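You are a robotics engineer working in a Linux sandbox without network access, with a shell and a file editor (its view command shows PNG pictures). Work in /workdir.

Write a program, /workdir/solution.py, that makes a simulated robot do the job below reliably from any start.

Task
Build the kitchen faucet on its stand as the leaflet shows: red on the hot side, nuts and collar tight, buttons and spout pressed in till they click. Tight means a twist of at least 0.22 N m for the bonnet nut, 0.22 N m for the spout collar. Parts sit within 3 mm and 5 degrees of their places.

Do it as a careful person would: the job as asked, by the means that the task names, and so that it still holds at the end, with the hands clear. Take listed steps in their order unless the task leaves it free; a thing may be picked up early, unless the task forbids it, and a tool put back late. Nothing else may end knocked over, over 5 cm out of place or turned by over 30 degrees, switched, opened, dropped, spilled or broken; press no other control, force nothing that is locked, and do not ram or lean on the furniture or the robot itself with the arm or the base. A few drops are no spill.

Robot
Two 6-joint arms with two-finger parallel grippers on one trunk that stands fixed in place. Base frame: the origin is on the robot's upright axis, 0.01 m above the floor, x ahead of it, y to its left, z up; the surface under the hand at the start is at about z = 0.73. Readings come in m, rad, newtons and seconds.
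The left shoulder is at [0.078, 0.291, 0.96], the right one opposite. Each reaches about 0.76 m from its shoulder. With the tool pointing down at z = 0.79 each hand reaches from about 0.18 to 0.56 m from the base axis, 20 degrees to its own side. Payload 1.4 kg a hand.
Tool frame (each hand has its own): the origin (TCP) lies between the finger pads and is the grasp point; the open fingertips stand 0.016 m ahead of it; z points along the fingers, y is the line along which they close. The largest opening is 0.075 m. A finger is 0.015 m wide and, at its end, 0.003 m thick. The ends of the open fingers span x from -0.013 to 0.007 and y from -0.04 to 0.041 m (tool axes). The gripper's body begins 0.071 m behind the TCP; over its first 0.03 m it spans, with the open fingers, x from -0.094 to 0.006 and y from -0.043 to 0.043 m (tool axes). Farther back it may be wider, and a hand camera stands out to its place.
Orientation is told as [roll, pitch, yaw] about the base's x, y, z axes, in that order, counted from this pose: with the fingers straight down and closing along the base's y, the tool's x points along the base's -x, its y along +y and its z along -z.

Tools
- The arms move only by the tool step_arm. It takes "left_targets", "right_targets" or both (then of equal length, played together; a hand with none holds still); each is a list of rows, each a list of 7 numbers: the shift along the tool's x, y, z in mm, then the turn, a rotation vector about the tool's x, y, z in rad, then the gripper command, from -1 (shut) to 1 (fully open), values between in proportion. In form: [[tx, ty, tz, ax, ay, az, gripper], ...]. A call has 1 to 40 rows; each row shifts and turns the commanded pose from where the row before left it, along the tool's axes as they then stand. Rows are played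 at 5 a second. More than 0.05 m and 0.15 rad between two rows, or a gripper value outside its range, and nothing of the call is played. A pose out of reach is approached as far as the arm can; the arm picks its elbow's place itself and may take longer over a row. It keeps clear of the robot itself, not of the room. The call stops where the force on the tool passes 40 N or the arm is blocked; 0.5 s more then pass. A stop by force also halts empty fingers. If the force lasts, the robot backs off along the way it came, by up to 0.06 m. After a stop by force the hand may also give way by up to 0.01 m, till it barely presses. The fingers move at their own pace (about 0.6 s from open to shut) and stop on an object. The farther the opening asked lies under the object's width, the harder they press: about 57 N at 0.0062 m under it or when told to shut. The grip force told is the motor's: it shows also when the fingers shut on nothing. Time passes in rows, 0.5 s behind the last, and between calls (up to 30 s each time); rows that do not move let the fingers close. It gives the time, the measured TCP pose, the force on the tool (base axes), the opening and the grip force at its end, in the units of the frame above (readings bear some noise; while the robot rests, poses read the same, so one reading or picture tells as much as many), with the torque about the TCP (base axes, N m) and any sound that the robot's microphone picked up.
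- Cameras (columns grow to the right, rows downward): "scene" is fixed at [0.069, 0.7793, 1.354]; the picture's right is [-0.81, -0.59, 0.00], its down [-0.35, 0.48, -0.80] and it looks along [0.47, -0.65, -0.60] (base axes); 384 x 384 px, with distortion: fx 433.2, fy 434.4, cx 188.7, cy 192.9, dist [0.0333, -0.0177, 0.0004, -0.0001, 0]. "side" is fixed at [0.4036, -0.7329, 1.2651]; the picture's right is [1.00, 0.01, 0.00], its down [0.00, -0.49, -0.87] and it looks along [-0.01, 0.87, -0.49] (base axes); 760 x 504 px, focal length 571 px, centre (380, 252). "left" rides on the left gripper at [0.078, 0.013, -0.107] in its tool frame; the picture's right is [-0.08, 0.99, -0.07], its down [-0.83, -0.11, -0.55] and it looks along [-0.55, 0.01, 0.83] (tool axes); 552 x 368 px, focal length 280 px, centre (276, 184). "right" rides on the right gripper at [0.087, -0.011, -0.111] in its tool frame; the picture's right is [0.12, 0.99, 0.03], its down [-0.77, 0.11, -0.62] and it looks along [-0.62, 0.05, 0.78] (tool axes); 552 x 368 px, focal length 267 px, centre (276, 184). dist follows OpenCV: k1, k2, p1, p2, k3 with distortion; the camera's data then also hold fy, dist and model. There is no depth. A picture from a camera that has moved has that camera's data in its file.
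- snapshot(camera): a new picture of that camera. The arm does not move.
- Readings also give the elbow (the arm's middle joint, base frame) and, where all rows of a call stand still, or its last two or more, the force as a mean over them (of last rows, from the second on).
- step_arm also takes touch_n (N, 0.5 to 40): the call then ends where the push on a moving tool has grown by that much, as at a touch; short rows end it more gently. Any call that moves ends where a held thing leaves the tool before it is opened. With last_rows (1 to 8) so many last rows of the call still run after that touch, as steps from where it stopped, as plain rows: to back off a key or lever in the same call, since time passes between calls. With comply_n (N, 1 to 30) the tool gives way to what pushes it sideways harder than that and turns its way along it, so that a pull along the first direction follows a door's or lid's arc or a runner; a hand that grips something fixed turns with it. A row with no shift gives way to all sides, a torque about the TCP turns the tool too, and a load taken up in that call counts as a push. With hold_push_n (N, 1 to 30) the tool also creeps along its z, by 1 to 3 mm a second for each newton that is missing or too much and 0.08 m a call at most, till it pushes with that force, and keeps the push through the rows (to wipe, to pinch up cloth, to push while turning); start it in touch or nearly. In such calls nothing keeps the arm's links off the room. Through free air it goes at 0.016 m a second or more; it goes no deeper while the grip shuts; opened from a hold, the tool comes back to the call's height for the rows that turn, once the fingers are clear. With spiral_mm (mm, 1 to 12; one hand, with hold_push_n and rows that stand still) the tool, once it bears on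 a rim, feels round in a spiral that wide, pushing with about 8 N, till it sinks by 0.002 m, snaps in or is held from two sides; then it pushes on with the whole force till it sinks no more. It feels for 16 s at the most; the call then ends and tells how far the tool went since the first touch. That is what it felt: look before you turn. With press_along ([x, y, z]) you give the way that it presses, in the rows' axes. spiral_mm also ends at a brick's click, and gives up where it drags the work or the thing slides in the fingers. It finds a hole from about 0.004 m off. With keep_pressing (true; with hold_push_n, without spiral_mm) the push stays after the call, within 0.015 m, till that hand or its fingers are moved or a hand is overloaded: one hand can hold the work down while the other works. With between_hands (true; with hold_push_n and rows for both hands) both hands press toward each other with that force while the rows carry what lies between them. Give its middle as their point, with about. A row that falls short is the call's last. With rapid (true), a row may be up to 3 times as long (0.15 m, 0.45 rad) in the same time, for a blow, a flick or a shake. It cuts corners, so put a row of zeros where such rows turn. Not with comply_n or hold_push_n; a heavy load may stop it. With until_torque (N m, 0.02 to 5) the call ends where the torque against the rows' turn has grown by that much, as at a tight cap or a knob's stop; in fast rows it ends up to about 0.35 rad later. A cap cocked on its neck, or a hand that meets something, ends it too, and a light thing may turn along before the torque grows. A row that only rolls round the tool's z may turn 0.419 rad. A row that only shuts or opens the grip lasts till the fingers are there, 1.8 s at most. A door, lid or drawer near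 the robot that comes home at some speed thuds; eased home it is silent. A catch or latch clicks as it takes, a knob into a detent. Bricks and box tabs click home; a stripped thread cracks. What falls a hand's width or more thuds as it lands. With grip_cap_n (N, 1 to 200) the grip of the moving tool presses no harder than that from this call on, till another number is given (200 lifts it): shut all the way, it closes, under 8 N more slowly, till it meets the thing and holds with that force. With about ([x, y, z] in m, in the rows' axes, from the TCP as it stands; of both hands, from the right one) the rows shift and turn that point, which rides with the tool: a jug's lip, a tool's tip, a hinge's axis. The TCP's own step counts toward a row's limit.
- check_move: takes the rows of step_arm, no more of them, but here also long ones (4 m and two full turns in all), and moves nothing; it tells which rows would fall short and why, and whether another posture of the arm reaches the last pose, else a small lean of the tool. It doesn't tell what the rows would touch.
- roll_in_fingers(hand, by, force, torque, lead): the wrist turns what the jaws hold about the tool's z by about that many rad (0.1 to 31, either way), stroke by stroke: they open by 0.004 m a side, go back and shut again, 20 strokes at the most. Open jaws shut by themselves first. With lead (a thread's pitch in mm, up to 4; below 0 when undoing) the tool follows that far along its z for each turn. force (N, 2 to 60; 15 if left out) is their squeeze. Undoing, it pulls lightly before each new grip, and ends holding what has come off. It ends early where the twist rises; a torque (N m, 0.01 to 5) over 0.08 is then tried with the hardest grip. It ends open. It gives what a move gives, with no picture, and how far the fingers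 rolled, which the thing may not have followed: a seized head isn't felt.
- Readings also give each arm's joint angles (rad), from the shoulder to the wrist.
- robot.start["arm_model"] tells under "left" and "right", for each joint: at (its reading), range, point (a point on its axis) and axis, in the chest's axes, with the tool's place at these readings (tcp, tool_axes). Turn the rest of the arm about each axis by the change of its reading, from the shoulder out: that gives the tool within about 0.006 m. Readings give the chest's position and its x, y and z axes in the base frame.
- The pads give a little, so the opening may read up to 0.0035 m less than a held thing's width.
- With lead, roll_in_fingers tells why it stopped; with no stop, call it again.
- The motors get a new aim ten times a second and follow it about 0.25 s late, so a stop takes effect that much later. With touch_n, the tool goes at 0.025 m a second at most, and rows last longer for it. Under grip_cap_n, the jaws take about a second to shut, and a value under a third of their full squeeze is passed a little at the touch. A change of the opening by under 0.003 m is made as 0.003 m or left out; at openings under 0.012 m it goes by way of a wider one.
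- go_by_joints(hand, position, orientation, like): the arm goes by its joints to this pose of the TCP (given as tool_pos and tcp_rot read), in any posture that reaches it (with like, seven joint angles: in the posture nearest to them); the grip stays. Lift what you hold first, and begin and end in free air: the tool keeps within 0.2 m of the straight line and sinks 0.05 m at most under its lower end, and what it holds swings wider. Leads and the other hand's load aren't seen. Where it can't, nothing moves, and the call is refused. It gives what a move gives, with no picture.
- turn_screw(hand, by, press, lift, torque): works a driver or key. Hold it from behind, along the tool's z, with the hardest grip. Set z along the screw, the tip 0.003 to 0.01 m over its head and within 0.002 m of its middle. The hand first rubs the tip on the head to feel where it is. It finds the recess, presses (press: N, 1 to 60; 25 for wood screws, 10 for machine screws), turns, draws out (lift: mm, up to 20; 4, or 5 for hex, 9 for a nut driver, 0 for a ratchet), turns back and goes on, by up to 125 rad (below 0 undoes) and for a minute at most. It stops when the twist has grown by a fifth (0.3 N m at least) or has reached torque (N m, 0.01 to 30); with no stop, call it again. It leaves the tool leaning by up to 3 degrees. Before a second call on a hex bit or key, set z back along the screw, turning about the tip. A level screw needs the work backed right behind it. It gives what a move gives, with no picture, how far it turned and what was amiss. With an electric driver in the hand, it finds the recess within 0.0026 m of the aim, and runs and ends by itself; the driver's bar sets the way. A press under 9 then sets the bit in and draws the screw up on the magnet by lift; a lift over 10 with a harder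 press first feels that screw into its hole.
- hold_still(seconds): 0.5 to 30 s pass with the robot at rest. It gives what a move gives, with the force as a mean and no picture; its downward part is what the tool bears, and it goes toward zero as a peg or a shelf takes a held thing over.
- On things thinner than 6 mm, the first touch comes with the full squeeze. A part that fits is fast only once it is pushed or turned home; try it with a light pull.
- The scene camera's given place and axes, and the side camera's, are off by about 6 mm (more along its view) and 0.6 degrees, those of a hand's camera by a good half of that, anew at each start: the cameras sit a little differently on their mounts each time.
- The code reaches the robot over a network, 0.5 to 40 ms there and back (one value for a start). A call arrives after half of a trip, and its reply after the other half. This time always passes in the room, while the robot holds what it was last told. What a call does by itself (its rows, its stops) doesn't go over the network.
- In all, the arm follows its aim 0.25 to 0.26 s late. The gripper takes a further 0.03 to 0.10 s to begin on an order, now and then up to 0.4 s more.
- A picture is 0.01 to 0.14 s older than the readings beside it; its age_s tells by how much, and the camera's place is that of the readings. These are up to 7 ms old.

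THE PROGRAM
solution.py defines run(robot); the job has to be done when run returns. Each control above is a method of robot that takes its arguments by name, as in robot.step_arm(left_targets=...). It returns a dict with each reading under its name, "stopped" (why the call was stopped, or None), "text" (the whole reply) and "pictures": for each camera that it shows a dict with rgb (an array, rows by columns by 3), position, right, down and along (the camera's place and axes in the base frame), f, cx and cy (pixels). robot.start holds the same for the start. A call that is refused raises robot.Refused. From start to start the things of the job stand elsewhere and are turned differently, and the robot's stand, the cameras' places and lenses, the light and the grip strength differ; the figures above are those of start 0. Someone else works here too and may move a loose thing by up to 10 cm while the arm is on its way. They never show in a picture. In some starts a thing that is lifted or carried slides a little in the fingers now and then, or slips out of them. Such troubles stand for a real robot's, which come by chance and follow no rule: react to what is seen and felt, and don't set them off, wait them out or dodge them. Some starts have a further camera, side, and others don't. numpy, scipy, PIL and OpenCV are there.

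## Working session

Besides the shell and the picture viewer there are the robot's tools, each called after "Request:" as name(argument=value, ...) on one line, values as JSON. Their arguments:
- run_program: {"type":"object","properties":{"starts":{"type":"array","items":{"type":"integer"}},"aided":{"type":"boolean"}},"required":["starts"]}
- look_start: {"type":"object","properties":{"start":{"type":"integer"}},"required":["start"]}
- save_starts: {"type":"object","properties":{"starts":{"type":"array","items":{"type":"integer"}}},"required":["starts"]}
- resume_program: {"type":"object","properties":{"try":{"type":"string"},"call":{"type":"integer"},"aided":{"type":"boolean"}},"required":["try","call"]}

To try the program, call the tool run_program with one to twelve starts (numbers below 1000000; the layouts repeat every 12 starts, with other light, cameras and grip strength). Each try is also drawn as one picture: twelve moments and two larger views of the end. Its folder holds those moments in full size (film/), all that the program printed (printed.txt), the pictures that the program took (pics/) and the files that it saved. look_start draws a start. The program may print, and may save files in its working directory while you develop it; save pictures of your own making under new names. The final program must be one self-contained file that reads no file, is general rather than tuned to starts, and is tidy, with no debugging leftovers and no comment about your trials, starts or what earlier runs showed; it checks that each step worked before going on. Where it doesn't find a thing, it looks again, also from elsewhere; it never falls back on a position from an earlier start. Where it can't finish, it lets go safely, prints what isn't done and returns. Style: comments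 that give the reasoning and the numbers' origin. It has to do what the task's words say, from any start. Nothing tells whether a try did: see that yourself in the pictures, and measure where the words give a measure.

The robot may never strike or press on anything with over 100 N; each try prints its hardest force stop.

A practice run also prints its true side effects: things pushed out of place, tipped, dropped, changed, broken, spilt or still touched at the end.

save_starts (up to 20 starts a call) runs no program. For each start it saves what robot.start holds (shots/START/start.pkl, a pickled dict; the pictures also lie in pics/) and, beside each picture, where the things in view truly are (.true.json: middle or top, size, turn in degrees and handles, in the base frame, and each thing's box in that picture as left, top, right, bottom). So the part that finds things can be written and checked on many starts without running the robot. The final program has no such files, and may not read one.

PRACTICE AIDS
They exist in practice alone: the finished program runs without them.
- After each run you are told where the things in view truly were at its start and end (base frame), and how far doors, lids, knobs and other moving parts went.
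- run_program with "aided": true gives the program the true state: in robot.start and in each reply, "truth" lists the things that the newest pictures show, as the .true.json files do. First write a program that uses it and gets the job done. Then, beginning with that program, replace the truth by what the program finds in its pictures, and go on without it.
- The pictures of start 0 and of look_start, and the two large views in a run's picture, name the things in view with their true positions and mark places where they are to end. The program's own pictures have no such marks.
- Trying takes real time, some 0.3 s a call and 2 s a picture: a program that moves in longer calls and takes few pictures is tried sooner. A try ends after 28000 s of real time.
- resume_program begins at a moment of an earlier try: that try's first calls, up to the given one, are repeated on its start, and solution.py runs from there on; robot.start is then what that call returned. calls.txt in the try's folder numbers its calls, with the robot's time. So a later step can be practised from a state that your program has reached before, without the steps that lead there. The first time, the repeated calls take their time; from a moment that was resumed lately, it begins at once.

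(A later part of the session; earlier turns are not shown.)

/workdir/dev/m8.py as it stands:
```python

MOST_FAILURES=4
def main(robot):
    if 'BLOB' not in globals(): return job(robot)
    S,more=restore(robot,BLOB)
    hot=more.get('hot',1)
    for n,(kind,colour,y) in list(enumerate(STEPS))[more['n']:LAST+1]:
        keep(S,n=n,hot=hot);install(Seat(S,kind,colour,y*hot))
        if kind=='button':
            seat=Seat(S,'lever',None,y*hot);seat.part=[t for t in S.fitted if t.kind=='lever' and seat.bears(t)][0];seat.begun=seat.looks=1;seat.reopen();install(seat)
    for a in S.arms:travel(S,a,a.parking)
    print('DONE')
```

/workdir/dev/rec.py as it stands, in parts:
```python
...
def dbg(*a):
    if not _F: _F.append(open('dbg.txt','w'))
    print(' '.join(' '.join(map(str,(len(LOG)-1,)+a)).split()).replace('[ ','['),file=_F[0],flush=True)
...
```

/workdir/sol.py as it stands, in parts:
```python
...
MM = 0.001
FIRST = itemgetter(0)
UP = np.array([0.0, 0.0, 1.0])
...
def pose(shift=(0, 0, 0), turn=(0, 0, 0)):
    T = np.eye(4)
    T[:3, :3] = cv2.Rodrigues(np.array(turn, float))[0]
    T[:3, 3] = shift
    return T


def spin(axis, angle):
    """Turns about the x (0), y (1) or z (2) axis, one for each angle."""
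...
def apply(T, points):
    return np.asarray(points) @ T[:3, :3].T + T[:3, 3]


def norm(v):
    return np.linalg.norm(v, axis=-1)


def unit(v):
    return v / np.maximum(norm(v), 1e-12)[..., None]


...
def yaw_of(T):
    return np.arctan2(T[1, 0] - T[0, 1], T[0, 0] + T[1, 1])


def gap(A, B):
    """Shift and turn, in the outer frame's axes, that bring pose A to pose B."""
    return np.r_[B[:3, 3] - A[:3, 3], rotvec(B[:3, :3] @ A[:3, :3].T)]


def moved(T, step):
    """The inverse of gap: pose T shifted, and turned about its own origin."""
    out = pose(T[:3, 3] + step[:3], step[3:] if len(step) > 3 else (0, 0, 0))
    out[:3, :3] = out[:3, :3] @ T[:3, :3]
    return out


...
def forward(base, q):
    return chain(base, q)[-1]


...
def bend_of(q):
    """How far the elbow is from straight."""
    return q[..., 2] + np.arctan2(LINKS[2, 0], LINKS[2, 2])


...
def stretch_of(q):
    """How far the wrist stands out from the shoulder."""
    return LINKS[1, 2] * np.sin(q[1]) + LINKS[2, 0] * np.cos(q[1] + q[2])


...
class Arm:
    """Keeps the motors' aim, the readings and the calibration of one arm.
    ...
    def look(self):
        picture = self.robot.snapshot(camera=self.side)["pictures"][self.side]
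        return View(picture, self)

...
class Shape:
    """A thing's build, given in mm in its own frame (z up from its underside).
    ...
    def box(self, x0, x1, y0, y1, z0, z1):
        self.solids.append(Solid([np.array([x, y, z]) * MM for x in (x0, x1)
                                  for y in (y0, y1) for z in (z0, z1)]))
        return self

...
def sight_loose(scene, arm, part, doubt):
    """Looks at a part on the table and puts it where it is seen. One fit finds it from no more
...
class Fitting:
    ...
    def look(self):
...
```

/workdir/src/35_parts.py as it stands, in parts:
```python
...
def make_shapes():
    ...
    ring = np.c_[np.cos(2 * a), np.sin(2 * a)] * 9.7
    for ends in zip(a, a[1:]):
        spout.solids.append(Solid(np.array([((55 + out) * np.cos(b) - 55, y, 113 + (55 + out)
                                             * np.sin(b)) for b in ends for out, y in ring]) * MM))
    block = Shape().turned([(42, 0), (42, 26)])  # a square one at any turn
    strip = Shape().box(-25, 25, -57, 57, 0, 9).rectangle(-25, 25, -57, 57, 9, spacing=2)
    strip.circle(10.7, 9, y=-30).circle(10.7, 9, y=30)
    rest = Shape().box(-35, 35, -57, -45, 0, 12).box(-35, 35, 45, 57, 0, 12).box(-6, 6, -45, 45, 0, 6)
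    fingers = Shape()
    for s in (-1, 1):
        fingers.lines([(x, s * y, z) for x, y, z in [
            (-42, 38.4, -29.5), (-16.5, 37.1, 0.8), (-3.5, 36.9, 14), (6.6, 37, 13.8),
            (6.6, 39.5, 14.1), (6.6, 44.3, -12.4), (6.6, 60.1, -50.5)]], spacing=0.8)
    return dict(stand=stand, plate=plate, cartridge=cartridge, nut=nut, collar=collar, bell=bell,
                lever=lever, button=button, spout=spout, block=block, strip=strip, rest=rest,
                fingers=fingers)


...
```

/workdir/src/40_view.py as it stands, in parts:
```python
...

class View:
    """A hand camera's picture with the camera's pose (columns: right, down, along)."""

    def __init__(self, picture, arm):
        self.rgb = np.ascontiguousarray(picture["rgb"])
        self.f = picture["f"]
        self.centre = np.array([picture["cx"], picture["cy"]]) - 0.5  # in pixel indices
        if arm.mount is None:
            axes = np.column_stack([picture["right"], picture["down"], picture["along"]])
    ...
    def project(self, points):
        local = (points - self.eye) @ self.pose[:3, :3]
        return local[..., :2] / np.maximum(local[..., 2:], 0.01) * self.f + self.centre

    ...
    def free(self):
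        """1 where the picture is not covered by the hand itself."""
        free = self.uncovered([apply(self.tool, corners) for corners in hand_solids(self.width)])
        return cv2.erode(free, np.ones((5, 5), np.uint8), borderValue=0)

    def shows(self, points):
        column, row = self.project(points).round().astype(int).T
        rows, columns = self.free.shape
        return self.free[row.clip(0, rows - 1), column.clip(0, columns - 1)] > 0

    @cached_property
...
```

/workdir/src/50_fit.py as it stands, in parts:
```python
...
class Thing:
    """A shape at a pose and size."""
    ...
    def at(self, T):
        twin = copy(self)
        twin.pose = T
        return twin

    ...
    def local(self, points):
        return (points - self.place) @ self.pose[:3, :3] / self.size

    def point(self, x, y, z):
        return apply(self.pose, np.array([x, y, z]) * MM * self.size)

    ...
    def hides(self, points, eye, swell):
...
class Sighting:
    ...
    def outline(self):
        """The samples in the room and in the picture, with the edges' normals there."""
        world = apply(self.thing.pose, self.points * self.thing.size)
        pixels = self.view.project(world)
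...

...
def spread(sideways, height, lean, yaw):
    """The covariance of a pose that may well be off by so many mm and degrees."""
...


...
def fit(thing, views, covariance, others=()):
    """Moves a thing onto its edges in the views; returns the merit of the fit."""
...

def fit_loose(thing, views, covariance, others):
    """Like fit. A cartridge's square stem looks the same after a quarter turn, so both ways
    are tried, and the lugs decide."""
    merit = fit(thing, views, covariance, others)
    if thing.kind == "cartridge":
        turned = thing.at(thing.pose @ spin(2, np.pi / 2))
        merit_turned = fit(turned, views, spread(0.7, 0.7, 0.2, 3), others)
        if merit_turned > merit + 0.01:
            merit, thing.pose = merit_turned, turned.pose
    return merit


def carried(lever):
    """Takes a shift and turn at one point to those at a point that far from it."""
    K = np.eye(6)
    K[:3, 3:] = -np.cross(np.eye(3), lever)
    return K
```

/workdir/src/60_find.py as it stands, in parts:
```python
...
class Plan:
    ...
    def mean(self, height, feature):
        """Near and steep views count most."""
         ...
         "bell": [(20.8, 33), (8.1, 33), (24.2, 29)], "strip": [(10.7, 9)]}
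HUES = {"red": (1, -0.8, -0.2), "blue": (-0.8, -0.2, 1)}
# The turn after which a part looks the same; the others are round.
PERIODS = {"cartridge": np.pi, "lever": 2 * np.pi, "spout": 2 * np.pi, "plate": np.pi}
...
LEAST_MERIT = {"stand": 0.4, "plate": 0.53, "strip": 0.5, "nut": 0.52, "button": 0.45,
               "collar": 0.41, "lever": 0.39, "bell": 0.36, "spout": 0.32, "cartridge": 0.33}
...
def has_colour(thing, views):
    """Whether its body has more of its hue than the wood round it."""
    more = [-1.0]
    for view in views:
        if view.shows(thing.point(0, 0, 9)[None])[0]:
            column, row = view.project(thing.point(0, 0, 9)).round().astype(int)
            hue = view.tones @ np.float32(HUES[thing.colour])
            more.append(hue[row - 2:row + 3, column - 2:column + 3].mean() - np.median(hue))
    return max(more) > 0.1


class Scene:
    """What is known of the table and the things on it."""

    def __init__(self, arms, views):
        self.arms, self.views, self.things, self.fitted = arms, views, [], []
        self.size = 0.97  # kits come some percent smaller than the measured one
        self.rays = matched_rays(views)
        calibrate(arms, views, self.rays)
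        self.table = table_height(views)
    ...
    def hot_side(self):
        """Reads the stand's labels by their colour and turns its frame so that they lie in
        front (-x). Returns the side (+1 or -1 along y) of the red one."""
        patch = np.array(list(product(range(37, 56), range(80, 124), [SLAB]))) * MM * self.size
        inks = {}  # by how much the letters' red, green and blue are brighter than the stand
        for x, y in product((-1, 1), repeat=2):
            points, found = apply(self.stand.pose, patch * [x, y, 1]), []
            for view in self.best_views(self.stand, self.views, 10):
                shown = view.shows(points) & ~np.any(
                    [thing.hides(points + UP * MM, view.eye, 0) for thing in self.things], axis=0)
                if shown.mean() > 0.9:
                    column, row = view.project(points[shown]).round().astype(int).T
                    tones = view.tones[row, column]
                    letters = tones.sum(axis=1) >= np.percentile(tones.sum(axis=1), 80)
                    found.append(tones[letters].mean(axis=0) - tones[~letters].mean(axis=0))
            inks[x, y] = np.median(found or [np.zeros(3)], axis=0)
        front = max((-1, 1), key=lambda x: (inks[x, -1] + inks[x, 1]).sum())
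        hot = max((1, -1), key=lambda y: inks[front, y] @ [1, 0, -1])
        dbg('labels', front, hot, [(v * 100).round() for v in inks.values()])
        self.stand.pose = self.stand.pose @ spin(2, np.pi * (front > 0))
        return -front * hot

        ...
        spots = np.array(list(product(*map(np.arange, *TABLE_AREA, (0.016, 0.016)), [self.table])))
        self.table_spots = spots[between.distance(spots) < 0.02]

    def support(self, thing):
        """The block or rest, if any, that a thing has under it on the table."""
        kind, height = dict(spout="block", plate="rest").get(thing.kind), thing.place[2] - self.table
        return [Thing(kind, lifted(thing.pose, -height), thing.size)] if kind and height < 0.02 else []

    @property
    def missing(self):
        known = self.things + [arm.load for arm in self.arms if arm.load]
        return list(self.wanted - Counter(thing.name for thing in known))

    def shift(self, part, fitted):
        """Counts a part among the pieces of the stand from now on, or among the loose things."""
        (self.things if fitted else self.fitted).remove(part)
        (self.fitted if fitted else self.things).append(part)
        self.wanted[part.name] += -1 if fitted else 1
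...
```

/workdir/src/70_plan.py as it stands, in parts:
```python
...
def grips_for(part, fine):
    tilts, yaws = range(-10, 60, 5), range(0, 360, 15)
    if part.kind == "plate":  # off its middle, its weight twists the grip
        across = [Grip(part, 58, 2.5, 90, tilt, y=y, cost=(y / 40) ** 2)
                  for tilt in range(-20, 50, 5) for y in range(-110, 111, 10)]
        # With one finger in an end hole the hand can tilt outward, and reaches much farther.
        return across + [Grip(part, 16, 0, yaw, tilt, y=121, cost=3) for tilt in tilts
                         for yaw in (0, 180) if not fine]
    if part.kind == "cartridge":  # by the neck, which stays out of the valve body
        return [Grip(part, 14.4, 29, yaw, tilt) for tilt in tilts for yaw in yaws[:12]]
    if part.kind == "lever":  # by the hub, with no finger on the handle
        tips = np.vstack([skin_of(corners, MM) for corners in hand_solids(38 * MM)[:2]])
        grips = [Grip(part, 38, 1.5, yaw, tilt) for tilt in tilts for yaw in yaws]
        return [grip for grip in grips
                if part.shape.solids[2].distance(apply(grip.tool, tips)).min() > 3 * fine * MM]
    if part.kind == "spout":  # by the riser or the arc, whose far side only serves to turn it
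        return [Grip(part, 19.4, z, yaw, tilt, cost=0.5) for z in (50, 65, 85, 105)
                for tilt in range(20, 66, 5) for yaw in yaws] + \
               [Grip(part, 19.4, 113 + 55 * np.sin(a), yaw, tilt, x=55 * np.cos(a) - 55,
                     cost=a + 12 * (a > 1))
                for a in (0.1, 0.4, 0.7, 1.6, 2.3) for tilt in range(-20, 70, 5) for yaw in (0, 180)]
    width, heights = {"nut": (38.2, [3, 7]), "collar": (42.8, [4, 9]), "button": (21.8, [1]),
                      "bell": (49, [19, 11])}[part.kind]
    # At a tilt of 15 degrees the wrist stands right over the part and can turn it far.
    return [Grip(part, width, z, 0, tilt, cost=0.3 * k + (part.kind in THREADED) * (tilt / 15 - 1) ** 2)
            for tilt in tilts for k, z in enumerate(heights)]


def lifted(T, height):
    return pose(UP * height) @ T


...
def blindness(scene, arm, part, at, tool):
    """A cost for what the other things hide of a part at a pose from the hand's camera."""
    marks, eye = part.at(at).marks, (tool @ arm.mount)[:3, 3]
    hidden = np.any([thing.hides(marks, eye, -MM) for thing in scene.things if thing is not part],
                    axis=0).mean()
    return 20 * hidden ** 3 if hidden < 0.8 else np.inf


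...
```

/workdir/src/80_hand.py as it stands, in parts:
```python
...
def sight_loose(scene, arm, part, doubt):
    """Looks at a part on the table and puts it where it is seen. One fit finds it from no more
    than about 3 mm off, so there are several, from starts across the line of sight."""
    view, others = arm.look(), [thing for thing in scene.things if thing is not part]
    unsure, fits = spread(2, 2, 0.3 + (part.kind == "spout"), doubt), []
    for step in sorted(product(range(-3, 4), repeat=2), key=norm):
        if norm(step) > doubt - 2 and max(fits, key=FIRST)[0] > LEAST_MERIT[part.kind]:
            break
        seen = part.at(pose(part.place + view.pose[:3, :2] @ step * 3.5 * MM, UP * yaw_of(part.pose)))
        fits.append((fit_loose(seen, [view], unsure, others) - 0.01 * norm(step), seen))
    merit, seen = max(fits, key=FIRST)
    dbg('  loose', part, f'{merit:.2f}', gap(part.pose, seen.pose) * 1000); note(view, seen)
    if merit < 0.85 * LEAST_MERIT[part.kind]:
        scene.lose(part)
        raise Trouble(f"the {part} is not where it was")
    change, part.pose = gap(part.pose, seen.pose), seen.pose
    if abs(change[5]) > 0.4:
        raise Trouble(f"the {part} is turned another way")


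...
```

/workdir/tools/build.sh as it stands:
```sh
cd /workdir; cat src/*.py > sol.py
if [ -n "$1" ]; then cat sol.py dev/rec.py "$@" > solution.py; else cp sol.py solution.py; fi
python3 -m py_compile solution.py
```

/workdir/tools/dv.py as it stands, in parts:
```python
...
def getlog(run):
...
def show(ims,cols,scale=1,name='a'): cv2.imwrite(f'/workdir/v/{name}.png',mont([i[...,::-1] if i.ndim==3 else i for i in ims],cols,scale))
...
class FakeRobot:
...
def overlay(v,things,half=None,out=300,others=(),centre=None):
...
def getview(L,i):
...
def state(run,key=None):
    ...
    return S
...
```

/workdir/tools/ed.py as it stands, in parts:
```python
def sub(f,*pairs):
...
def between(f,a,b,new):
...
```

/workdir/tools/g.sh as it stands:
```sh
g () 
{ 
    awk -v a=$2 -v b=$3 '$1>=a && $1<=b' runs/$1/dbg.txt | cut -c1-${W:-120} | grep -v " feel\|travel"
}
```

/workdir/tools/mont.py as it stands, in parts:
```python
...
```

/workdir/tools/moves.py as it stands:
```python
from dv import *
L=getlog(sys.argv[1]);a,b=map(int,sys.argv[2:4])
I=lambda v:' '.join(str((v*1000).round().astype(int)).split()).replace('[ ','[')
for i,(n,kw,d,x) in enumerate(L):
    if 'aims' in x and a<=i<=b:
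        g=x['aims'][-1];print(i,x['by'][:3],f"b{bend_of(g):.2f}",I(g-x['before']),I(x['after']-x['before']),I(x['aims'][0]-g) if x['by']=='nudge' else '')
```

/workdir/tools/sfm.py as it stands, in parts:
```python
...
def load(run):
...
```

```bash
cd /workdir && cat > /tmp/e1.py <<'E'
from ed import *
between('src/50_fit.py','def fit_loose','def carried','''LUGS = np.array(list(product((-13.5, -12, 12, 13.5), (-1.5, 0, 1.5), (20, 21.5, 23)))) * MM


def lugs_show(cartridge, view, others):
    """From -1 to 1: whether its colour is seen where its lugs stand out from its outline."""
    eye = cartridge.local(view.eye)
    outside = np.abs(unit((LUGS - eye)[:, :2]) @ [eye[1], -eye[0]]) > 10.7 * MM
    points = apply(cartridge.pose, LUGS * cartridge.size)
    seen = outside & view.sees(points, others)
    neck = max(view.hues(cartridge.point(0, 0, 30)[None], cartridge.colour)[0], 0.15)
    return np.mean(seen * (2 * np.clip(view.hues(points, cartridge.colour) / neck, 0, 1) - 1))


def fit_loose(thing, views, covariance, others):
    """Like fit. A cartridge looks much the same at any turn, so all turns are tried, and the
    lugs' colour has a say."""
    merit = fit(thing, views, covariance, others)
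    if thing.kind != "cartridge" or merit < 0.25:
        return merit
    fits = []
    for turn in np.arange(12) * np.pi / 12:
        turned = thing.at(thing.pose @ spin(2, turn))
        merit = fit(turned, views, spread(0.7, 0.7, 0.2, 4), others)
        colour = np.mean([lugs_show(turned, view, others) for view in views])
        fits.append((merit + 0.06 * colour + 0.005 * (turn == 0), merit, turned.pose))
    merit, thing.pose = max(fits, key=FIRST)[1:]
    return merit


''')
sub('src/40_view.py','''    def shows(self, points):
        column, row = self.project(points).round().astype(int).T
        rows, columns = self.free.shape
        return self.free[row.clip(0, rows - 1), column.clip(0, columns - 1)] > 0
''','''    def sample(self, image, points):
        column, row = self.project(points).round().astype(int).T
        return image[row.clip(0, image.shape[0] - 1), column.clip(0, image.shape[1] - 1)]

    def shows(self, points):
        return self.sample(self.free, points) > 0

    def sees(self, points, things):
        """Which points it shows, and not behind any of the things."""
        return self.shows(points) & ~np.any([thing.hides(points, self.eye, 0) for thing in things],
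                                            axis=0)

    def hues(self, points, colour):
        """How much more of a colour there is at the points than in most of the picture."""
        hue = self.tones @ np.float32(HUES[colour])
        return self.sample(hue, points) - np.median(hue[::4, ::4])
''','class View:','''HUES = {"red": (1, -0.8, -0.2), "blue": (-0.8, -0.2, 1)}  # as weights of red, green and blue


class View:''')
sub('src/60_find.py','''HUES = {"red": (1, -0.8, -0.2), "blue": (-0.8, -0.2, 1)}
''','')
between('src/60_find.py','    more = [-1.0]','class Scene','''    body = np.array([thing.point(x, y, 9) for x, y in product((-2, 0, 2), repeat=2)])
    return any(view.hues(body, thing.colour).mean() > 0.1 for view in views if view.shows(body).any())


''')
sub('src/60_find.py','''                shown = view.shows(points) & ~np.any(
                    [thing.hides(points + UP * MM, view.eye, 0) for thing in self.things], axis=0)
                if shown.mean() > 0.9:
                    column, row = view.project(points[shown]).round().astype(int).T
                    tones = view.tones[row, column]
''','''                shown = view.sees(points + UP * MM, self.things)
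                if shown.mean() > 0.9:
                    tones = view.sample(view.tones, points[shown])
''','''    @property
    def missing(self):''','''    def screens(self, part):
        """All that may hide a part. What it stands in or on is not among them, since the readings
        may put the two some millimetres apart."""
        under = [thing.kind for thing in self.support(part)]
        return [thing for thing in self.things if thing is not part and thing.kind not in under] \\
            + [Thing("shelf", np.eye(4), 1)]

    @property
    def missing(self):''')
sub('src/35_parts.py','''    fingers = Shape()
''','''    shelf = Shape().box(-150, 166, -438, 438, 800, 862)  # the robot's own, in the base frame
    fingers = Shape()
''','''                fingers=fingers)''','''                shelf=shelf, fingers=fingers)''')
sub('src/70_plan.py','''    hidden = np.any([thing.hides(marks, eye, -MM) for thing in scene.things if thing is not part],
                    axis=0).mean()
''','''    hidden = np.any([thing.hides(marks, eye, -MM) for thing in scene.screens(part)], axis=0).mean()
''','(50, 65, 85, 105)','(57, 70, 85, 105)')
between('src/80_hand.py','    view, others = arm.look(), [thing','    dbg(\'  loose\'','''    view, others, held_up = arm.look(), scene.screens(part), scene.support(part)
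    unsure, fits = spread(2, 2, 0.3 + (part.kind == "spout"), doubt), []
    for step in sorted(product(range(-3, 4), repeat=2), key=norm):
        if norm(step) > doubt - 2 and max(fits, key=FIRST)[0] > LEAST_MERIT[part.kind]:
            break
        shift = view.pose[:3, :2] @ step * 3.5 * MM
        seen = part.at(pose(part.place + shift, UP * yaw_of(part.pose)))
        block = [under.at(lifted(seen.pose, -2 * MM)) for under in held_up if under.kind == "block"]
        merit = fit(seen, [view], unsure, others + block)
        fits.append((merit - 0.01 * norm(step), merit, seen))
    merit, seen = max(fits, key=FIRST)[1:]
    if part.kind == "cartridge":
        merit = fit_loose(seen, [view], spread(0.7, 0.7, 0.2, 4), others)
''')
E
PYTHONPATH=tools python3 /tmp/e1.py && tools/build.sh dev/m8.py && sed -n 45,75p src/80_hand.py
cat > /tmp/cq3.py <<'E'
from dv import *
import time
D=pickle.load(open('/tmp/cq.pkl','rb'))
rng=np.random.default_rng(0);E=[];t0=time.time();ST={}
for run,i,v,t,y in D:
    if run not in ST:
        try:ST[run]=state(run).stand
        except Exception as e:ST[run]=None
    u=t.at(t.pose@spin(2,rng.uniform(0,3.14)))
    m=fit_loose(u,[v],spread(.7,.7,.2,4),[ST[run]] if ST[run] else [])
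    d=np.degrees((yaw_of(u.pose)-y+np.pi/2)%np.pi-np.pi/2);E.append(d)
    if abs(d)>6:print(run,i,t,round(d),round(m,2))
print(len(E),np.percentile(np.abs(E),[50,90,97]),time.time()-t0)
E
timeout 560 ./py /tmp/cq3.py
```

```text
def sight_loose(scene, arm, part, doubt):
    """Looks at a part on the table and puts it where it is seen. One fit finds it from no more
    than about 3 mm off, so there are several, from starts across the line of sight."""
    view, others, held_up = arm.look(), scene.screens(part), scene.support(part)
    unsure, fits = spread(2, 2, 0.3 + (part.kind == "spout"), doubt), []
    for step in sorted(product(range(-3, 4), repeat=2), key=norm):
        if norm(step) > doubt - 2 and max(fits, key=FIRST)[0] > LEAST_MERIT[part.kind]:
            break
        shift = view.pose[:3, :2] @ step * 3.5 * MM
        seen = part.at(pose(part.place + shift, UP * yaw_of(part.pose)))
        block = [under.at(lifted(seen.pose, -2 * MM)) for under in held_up if under.kind == "block"]
        merit = fit(seen, [view], unsure, others + block)
        fits.append((merit - 0.01 * norm(step), merit, seen))
    merit, seen = max(fits, key=FIRST)[1:]
    if part.kind == "cartridge":
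        merit = fit_loose(seen, [view], spread(0.7, 0.7, 0.2, 4), others)
    dbg('  loose', part, f'{merit:.2f}', gap(part.pose, seen.pose) * 1000); note(view, seen)
    if merit < 0.85 * LEAST_MERIT[part.kind]:
        scene.lose(part)
        raise Trouble(f"the {part} is not where it was")
    change, part.pose = gap(part.pose, seen.pose), seen.pose
    if abs(change[5]) > 0.4:
        raise Trouble(f"the {part} is turned another way")


def sight_held(arm, view, others):
    """Finds the held part in a view, where it was in the fingers or where it has slid to."""
    part, hold, tips = arm.load, arm.hold, pose(0.7 * FINGERTIP[0])
    part.pose = view.tool @ hold
031_start28 282 red cartridge -85 0.51
041_start73 131 red cartridge 7 0.43
201 [0.9 2.6 4. ] 24.54400324821472
```

```bash
cd /workdir && cat > /tmp/sp1.py <<'E'
from dv import *
import os
sol.note=lambda*a:0;sol.dbg=lambda*a:0
ims=[]
D=pickle.load(open('/tmp/cq.pkl','rb'))
for run,i,v,t,y in D:
    if (run,i)==('031_start28',282):ims.append(overlay(v,[t],out=220))
n=0
for run in sorted(os.listdir('runs')):
    if run<'036' or not os.path.exists(f'runs/{run}/log.pkl'):continue
    lines=[l for l in open(f'runs/{run}/dbg.txt') if ' loose spout' in l]
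    if not lines:continue
    L=getlog(run);key=max(pickle.load(open(f'runs/{run}/states.pkl','rb')));S=state(run,key)
    sp=[t for t in S.things if t.kind=='spout'][0]
    for l in lines:
        i=int(l.split()[0])
        if i<key:continue
        v,T=getview(L,i);g=np.array(l.split('[')[1].split(']')[0].split(),float)*MM
        sp.pose=moved(T[0].pose,-g)
        class A:look=lambda s:v
        for doubt in (4,):
            try:sight_loose(S,A(),sp,doubt)
            except Trouble as e:print(run,i,e);S.things.append(sp) if sp not in S.things else 0
        d=gap(T[0].pose,sp.pose)*1000;n+=1
        if norm(d[:3])>2.5:
            print(run,i,l.split()[3],d)
            if len(ims)<11:ims+=[overlay(v,[T[0]],out=220,half=70,centre=v.project(sp.point(0,0,40))),overlay(v,[copy(sp)],out=220,half=70,centre=v.project(sp.point(0,0,40)))]
print(n);show(ims[1:]+ims[:1],4)
E
timeout 570 ./py /tmp/sp1.py
```

```text
036_start37 1086 0.52 [-0.3  0.4  5.2  4.1 39.6 92.8]
036_start37 1092 0.49 [  -0.5    0.1    5.    -1.7   33.5 -176.4]
036_start37 1098 0.56 [0.5 0.2 5.3 0.9 5.1 1.6]
036_start37 1104 0.56 [0.6 0.2 5.5 1.3 8.4 2.4]
036_start37 1148 0.73 [ 2.7 -3.5 -1.4 -2.4 -7.1  1.2]
036_start37 1155 0.55 [ -0.4  -3.    0.9 -17.8   4.    3.4]
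036_start41 944 0.63 [ -8.   -5.7  -2.5 -28.9  58.3  -0.4]
036_start42 961 0.52 [  2.9   2.9  -0.1  19.9 -18.3   3.7]
037_start42 234 0.63 [  3.9  -0.1  -0.1 -23.6 -28.1   5.9]
038_start62 721 0.48 [  1.9   1.3   3.6 -13.6   8.4  12.5]
038_start67 930 0.52 [-3.1  1.  -1.3 14.9 24.8  8.6]
038_start71 836 0.39 [  1.4  -0.5   5.  -44.2  11.8  10.3]
038_start71 842 0.50 [ -1.5  -2.    3.9 -33.4  23.9   4. ]
038_start71 844 0.45 [ 0.1 -0.1  6.7 -2.6 -1.6 -0.5]
038_start71 850 0.44 [  0.1   0.2   6.8   3.3  -4.2 -57.7]
038_start71 856 0.51 [ 0.  -0.   6.7 -1.2 -2.1 -1.6]
038_start71 879 0.45 [  0.8   0.2   5.  -17.3  30.4  11. ]
038_start71 883 0.54 [ -1.9  -1.1   4.1 -21.7  35.6   4.4]
038_start71 889 0.55 [ -1.7  -1.1   3.6 -19.7  31.2   3.5]
038_start71 966 0.62 [-1.1  2.7 -1.6 -2.2  1.9  3. ]
038_start71 968 0.62 [  4.3   2.5  -0.6  -4.5 -32.8   1.3]
040_start74 913 0.64 [ -4.5  -4.2  -0.3 -25.1  29.4  -4. ]
040_start74 915 0.65 [  1.6   2.1   2.1   8.9 -15.9   1.7]
041_start76 1062 0.68 [ 2.7  0.4 -3.2 32.8 -4.8 -2.7]
041_start76 1069 0.68 [  3.4   1.3  -0.5  -8.2 -22.3  10.5]
041_start76 1075 0.69 [  2.8   1.8   0.  -18.5 -21.5  15.5]
041_start76 1081 0.70 [  1.9   3.7  -1.8  13.1 -10.5  10.1]
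041_start77 963 0.60 [-4.7 -0.9 -0.2 -7.8 26.3 -4.9]
041_start81 823 0.58 [ 2.5 -1.   4.9 -5.5 35.4 10.5]
041_start81 827 0.59 [-1.7  0.4  4.2  9.7 43.7  7.9]
041_start81 829 0.57 [  0.8  -0.3   8.6  -7.  -21.6  -3.6]
041_start81 835 0.55 [-0.4  0.1  7.8  2.  12.6  3.6]
041_start81 863 0.48 [ -1.2  -0.    8.9  15.8 -30.   60.5]
041_start81 875 0.54 [-0.3 -0.1  8.5 -1.7  5.4 -1. ]
041_start81 881 0.54 [-0.6 -0.2  8.5 -0.3  3.2 -0.8]
041_start81 971 0.75 [-2.2  1.2 -1.1 12.9 18.8  0.5]
041_start92 792 0.58 [ -1.3  -0.8   5.2 -16.9  25.9   2.3]
041_start92 798 0.56 [ -1.7  -0.5   8.9 -13.4  34.3   5.1]
041_start92 801 0.51 [ -1.7  -0.2   8.8  -9.6  35.8 -28.9]
102
```

View /workdir/v/a.png

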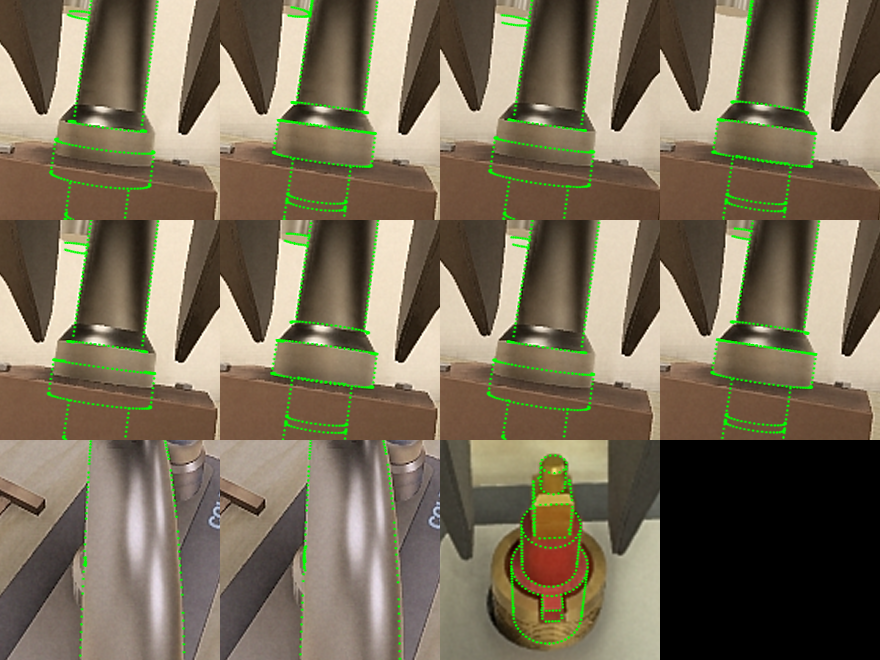

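```bash
cd /workdir && sed -i 's/0.005 \* (turn == 0)/0.01 * (turn == 0)/' src/50_fit.py && . tools/g.sh && g 041_start92 690 712 | cut -c1-170; ./py tools/moves.py 041_start92 696 706 | cut -c1-220
```

```text
690 loose red button 0.54 [0.1 0. 0.2 -0.2 -0.1 0. ]
693 SLIDE [-24.5 25. 0. ] [-23.4 22.1 0. ]
694 loose red button 0.69 [-0.2 -4.8 0. 0.2 -0.6 1.1]
694 PART red button 3.8 ('left', -5)
697 loose red button 0.80 [0.6 -0. -0.7 -1.4 0.4 -0. ]
706 loose red button 0.73 [1.2 -0.1 -0.3 0.3 -0.5 -0. ]
706 pick miss [3.4 8.8 -8.9 68.2 -8.6 2.1]
712 loose red button 0.73 [0.6 0. 0.1 0.1 0.1 -0.1]
712 pick miss [3.2 8.4 -9.5 94.6 -22.9 14.3]
696 fol b2.21 [-11 -312 277 -339 14 -399] [-7 -310 281 -340 16 -398] 
698 fol b2.24 [-4 70 25 -99 -2 0] [-2 71 30 -95 0 -1] 
699 nud b2.24 [0 0 0 -14 -6 0] [2 0 0 -10 -4 0] [0 0 0 -19 -20 0]
700 fol b2.26 [-2 82 19 -101 2 -2] [-2 63 24 -59 2 -2] 
701 nud b2.27 [0 31 0 -65 0 0] [4 7 -7 7 -5 -2] [0 36 0 -20 0 0]
702 nud b2.26 [-6 32 0 -68 6 2] [0 5 -5 7 0 0] [-11 38 0 -22 20 20]
703 nud b2.25 [-9 33 0 -72 9 3] [-2 6 -5 5 0 0] [-13 40 0 -24 22 21]
704 nud b2.25 [-9 33 0 -73 11 3] [2 8 -14 14 -2 -3] [-14 42 0 -26 24 0]
705 nud b2.25 [-14 38 14 -73 16 5] [-2 5 -4 5 2 0] [-16 44 0 -28 26 22]
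```

```bash
cd /workdir && cat > /tmp/dr.py <<'E'
from dv import *
import os
R=[]
for run in sorted(os.listdir('runs')):
    if run<'040' or not os.path.exists(f'runs/{run}/log.pkl'):continue
    L=getlog(run);lines=list(open(f'runs/{run}/dbg.txt'))
    arms={h:Arm(FakeRobot(L[0][2]),h) for h in('left','right')}
    prev=''
    for l in lines:
        if ' loose ' in l and 'travel' in prev:
            i=int(l.split()[0]);fol=[]
            for k in range(i+1,i+12):
                if L[k][0]=='snapshot':break
                if L[k][3].get('by')=='follow':fol.append(k)
            if len(fol)>=2:
                x=L[fol[1]][3];a=arms[x['side']]
                d=gap(forward(a.base,x['aims'][-1]),forward(a.base,x['after']))*1000
                R.append((norm(d[:2]),run,fol[1],' '.join(l.split()[2:4]),d[:3],(x['after']-x['aims'][-1])*1000,(x['aims'][-1]-x['before'])*1000,bend_of(x['after'])))
        prev=l
R.sort(key=FIRST)
print(len(R),np.percentile([r[0] for r in R],[50,75,90,97]))
for r in R[-10:]:print(round(r[0],1),*r[1:-1],round(r[-1],2))
E
timeout 570 ./py /tmp/dr.py
```

```text
Traceback (most recent call last):
  File "/tmp/dr.py", line 13, in <module>
    if L[k][0]=='snapshot':break
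       ~^^^
IndexError: list index out of range
```

```bash
cd /workdir && sed -i 's/range(i+1,i+12)/range(i+1,min(i+12,len(L)))/; s/R\[-10:\]/R[-16:]/' /tmp/dr.py && tools/build.sh dev/m8.py && timeout 570 ./py /tmp/dr.py
```

```text
161 [1.5 2.2 3.3 4. ]
3.3 041_start76 947 blue button [-3.3 -0.1 -1.3] [ 0.2 -2.4  9.8 -0.8 -0.6 -0.6] [ -1.2  51.4  18.2 -74.2   0.6   0.6] 1.61
3.3 041_start76 303 nut 0.78 [-2.7 -1.9 -1.3] [-2.3 -0.4  2.8 10.1  1.1 -1.2] [  0.3  33.4  27.2 -66.1  -1.1  -2.8] 0.56
3.3 040_start74 661 lever 0.62 [-2.9  1.7 -1.6] [-0.3  2.5  5.9  0.7  1.7  2.2] [  0.3  67.5  19.1 -90.7  -1.7   4.8] 2.07
3.4 041_start92 728 red button [-0.4 -3.4 -1.3] [-0.6  5.6  3.5  2.9 -1.4 -0.8] [  7.6  98.4  19.5 -98.9  -5.6  -4.2] 2.31
3.5 041_start92 105 red cartridge [-0.3 -3.5 -1.6] [-0.2 -1.7 11.  -0.7  0.8 -3. ] [  2.2  40.7  23.  -57.3  -0.8   2. ] 1.32
3.6 041_start76 750 bell 0.59 [-0.4 -3.6 -0.8] [-2.9 -5.7 13.1  0.4 -1.2  0.8] [  2.9  34.7  21.9 -56.4   3.2   3.2] 0.85
3.7 041_start92 234 nut 0.75 [ 2.  -3.1 -1.7] [-0.2  4.9  6.2  0.6 -0.3  1.8] [  4.2  79.1  18.8 -84.6  -3.7  -4.8] 2.11
3.7 040_start72 348 nut 0.80 [-3.4  1.5 -2.1] [-0.5  4.2  2.   8.6 -0.4  0.8] [  0.5  63.8   9.  -69.6  -1.6   1.2] 1.81
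3.8 041_start77 329 nut 0.71 [-3.8 -0.  -1. ] [ 0.  -0.1  7.7  1.  -3.5 -0.8] [  -0.    85.1   22.3 -116.     3.5    0.8] 2.36
3.9 040_start80 274 nut 0.68 [ 0.8 -3.8 -2. ] [-1.1  6.9  4.7  1.9 -0.1  2.8] [   5.1   71.1   25.3 -109.9    0.1   -5.8] 2.25
3.9 041_start77 578 bell 0.62 [-3.7 -1.2 -1.8] [-0.5  3.  10.5 -5.5 -1.   0.1] [  2.5  89.   10.5 -90.5   1.   -0.1] 2.21
4.3 041_start76 125 red cartridge [-3.8  2.  -1.6] [-1.   5.4  5.   4.9  1.2 -1.5] [   1.    85.6   30.  -108.9    0.8    1.5] 2.29
4.4 040_start72 684 lever 0.62 [-2.5  3.6 -1.9] [ 1.1  1.  11.7 -1.9 -1.7 -1.5] [ -3.1  52.    8.3 -64.1   1.7   2.5] 1.5
5.0 040_start72 246 nut 0.73 [-4.  -3.  -2.2] [-0.8  8.8  7.3 -0.5 -4.   3.2] [   0.8  114.2   23.7 -125.5   -0.    -3.2] 2.46
5.5 040_start82 653 lever 0.67 [-3.6  4.2 -2.4] [-1.3 -4.5 17.7  2.3  1.2  4.9] [  1.3  41.5  15.3 -52.3  -1.2  -2.9] 0.91
8.6 041_start92 700 red button [-2.  -8.3  4.1] [  0.  -19.    4.7  42.4  -0.4  -0.4] [  -2.    82.    19.3 -101.4    2.4   -1.6] 2.27
```

```bash
cd /workdir && cat > /tmp/dr2.py <<'E'
from dv import *
import os
R=[]
for run in sorted(os.listdir('runs')):
    if run<'040' or not os.path.exists(f'runs/{run}/log.pkl'):continue
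    L=getlog(run)
    for n,kw,r,x in L:
        if x.get('by')=='follow' and not r.get('stopped') and not x['load']:
            R.append(np.r_[x['aims'][-1]-x['before'],x['after']-x['aims'][-1],len(x['aims']),bend_of(x['after']),stretch_of(x['after'])])
R=np.array(R);np.save('/tmp/R.npy',R)
for j in range(6):
  for lo,hi in((.008,.02),(.02,.04),(.04,.12),(.12,3)):
    s=''
    for sg in(1,-1):
      for rows in((0,9),(10,99)):
        k=(R[:,j]*sg>lo)&(R[:,j]*sg<hi)&(R[:,12]>=rows[0])&(R[:,12]<=rows[1])&(R[:,13]>.6)
        s+=f' | {"+" if sg>0 else "-"}{"fast" if rows[0]==0 else "slow"} n={k.sum():3d} '+(f'{np.median(R[k,6+j])*sg*1000:5.1f}±{R[k,6+j].std()*1000:4.1f}' if k.sum()>3 else ' '*10)
    print('j',j+1,lo,s)
E
timeout 570 ./py /tmp/dr2.py
```

```text
j 1 0.008  | +fast n= 13  -2.1± 2.2 | +slow n= 29  -2.5± 1.8 | -fast n= 15   0.1± 2.1 | -slow n=  8  -3.2± 2.4
j 1 0.02  | +fast n=  7  -0.6± 1.7 | +slow n= 51  -0.4± 1.8 | -fast n=  7  -2.6± 1.9 | -slow n=  8  -2.3± 2.2
j 1 0.04  | +fast n=  9  -2.5± 1.1 | +slow n=138  -0.3± 2.4 | -fast n=  2            | -slow n= 42  -1.1± 1.4
j 1 0.12  | +fast n=  0            | +slow n=358  -1.6± 2.0 | -fast n=  0            | -slow n=273  -1.7± 2.2
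j 2 0.008  | +fast n= 22  -0.1± 4.3 | +slow n= 60   2.7± 4.8 | -fast n= 10   2.4± 4.6 | -slow n= 26  -0.7± 5.0
j 2 0.02  | +fast n= 99  -2.1± 4.9 | +slow n= 10   0.5± 5.7 | -fast n= 31   1.1± 4.4 | -slow n= 24   0.9± 3.5
j 2 0.04  | +fast n=173  -1.4± 5.6 | +slow n= 29   0.5± 9.4 | -fast n= 89  -1.1±10.8 | -slow n= 43   1.3± 6.1
j 2 0.12  | +fast n=  0            | +slow n=266   0.2± 4.5 | -fast n= 11  -6.9± 5.8 | -slow n=370   1.1± 4.1
j 3 0.008  | +fast n= 74   3.8± 6.0 | +slow n= 27   6.4± 6.7 | -fast n= 17  -3.2± 7.5 | -slow n= 24  -2.7± 7.0
j 3 0.02  | +fast n= 99   2.8± 5.1 | +slow n= 21   5.3± 4.0 | -fast n= 16  -5.1±16.9 | -slow n= 18  -2.1± 6.2
j 3 0.04  | +fast n= 45   1.7± 5.1 | +slow n= 34   2.8± 4.0 | -fast n=135  -4.9± 5.3 | -slow n= 71  -2.4± 6.3
j 3 0.12  | +fast n=  5  -1.0± 4.5 | +slow n=362   1.1± 4.1 | -fast n= 20  -3.2± 5.3 | -slow n=318  -2.1± 6.0
j 4 0.008  | +fast n=  5  -5.0± 8.9 | +slow n= 39   1.7± 3.6 | -fast n= 10  -2.4± 4.8 | -slow n= 13  -5.3±17.8
j 4 0.02  | +fast n=  6  -6.5± 3.9 | +slow n= 38   1.0± 7.6 | -fast n= 30  -1.5± 5.8 | -slow n= 19   0.6± 3.6
j 4 0.04  | +fast n= 13  -1.7± 3.9 | +slow n=114   0.9± 7.3 | -fast n=239  -2.3± 5.6 | -slow n=136  -0.6± 9.2
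j 4 0.12  | +fast n=132  -0.7±21.1 | +slow n=265   0.5± 3.8 | -fast n=  7  -6.3± 4.9 | -slow n=275  -1.9± 4.1
j 5 0.008  | +fast n= 23  -2.6± 4.4 | +slow n= 28  -0.5± 4.7 | -fast n= 21  -2.5± 3.5 | -slow n= 10  -0.3± 6.0
j 5 0.02  | +fast n= 11  -3.8± 3.8 | +slow n= 40  -2.2± 2.4 | -fast n= 12  -2.2± 4.7 | -slow n= 14  -0.8± 4.0
j 5 0.04  | +fast n=  2            | +slow n= 41  -1.5±10.7 | -fast n=  1            | -slow n= 45  -1.7± 4.9
j 5 0.12  | +fast n=  0            | +slow n=391  -1.9± 2.6 | -fast n=  0            | -slow n=341  -2.5± 3.1
j 6 0.008  | +fast n= 23  -3.3± 3.3 | +slow n=  8  -0.8± 6.4 | -fast n= 21  -3.3± 3.2 | -slow n=  3           
j 6 0.02  | +fast n= 15  -1.2± 2.5 | +slow n= 33  -0.2± 3.7 | -fast n= 11  -0.9± 2.0 | -slow n= 10   1.8± 2.5
j 6 0.04  | +fast n=  5  -1.6± 1.2 | +slow n= 52   0.7± 2.6 | -fast n=  7  -2.8± 2.5 | -slow n= 30   0.3± 4.1
j 6 0.12  | +fast n=  0            | +slow n=317  -1.8± 3.3 | -fast n=  0            | -slow n=347  -1.7± 2.7
```

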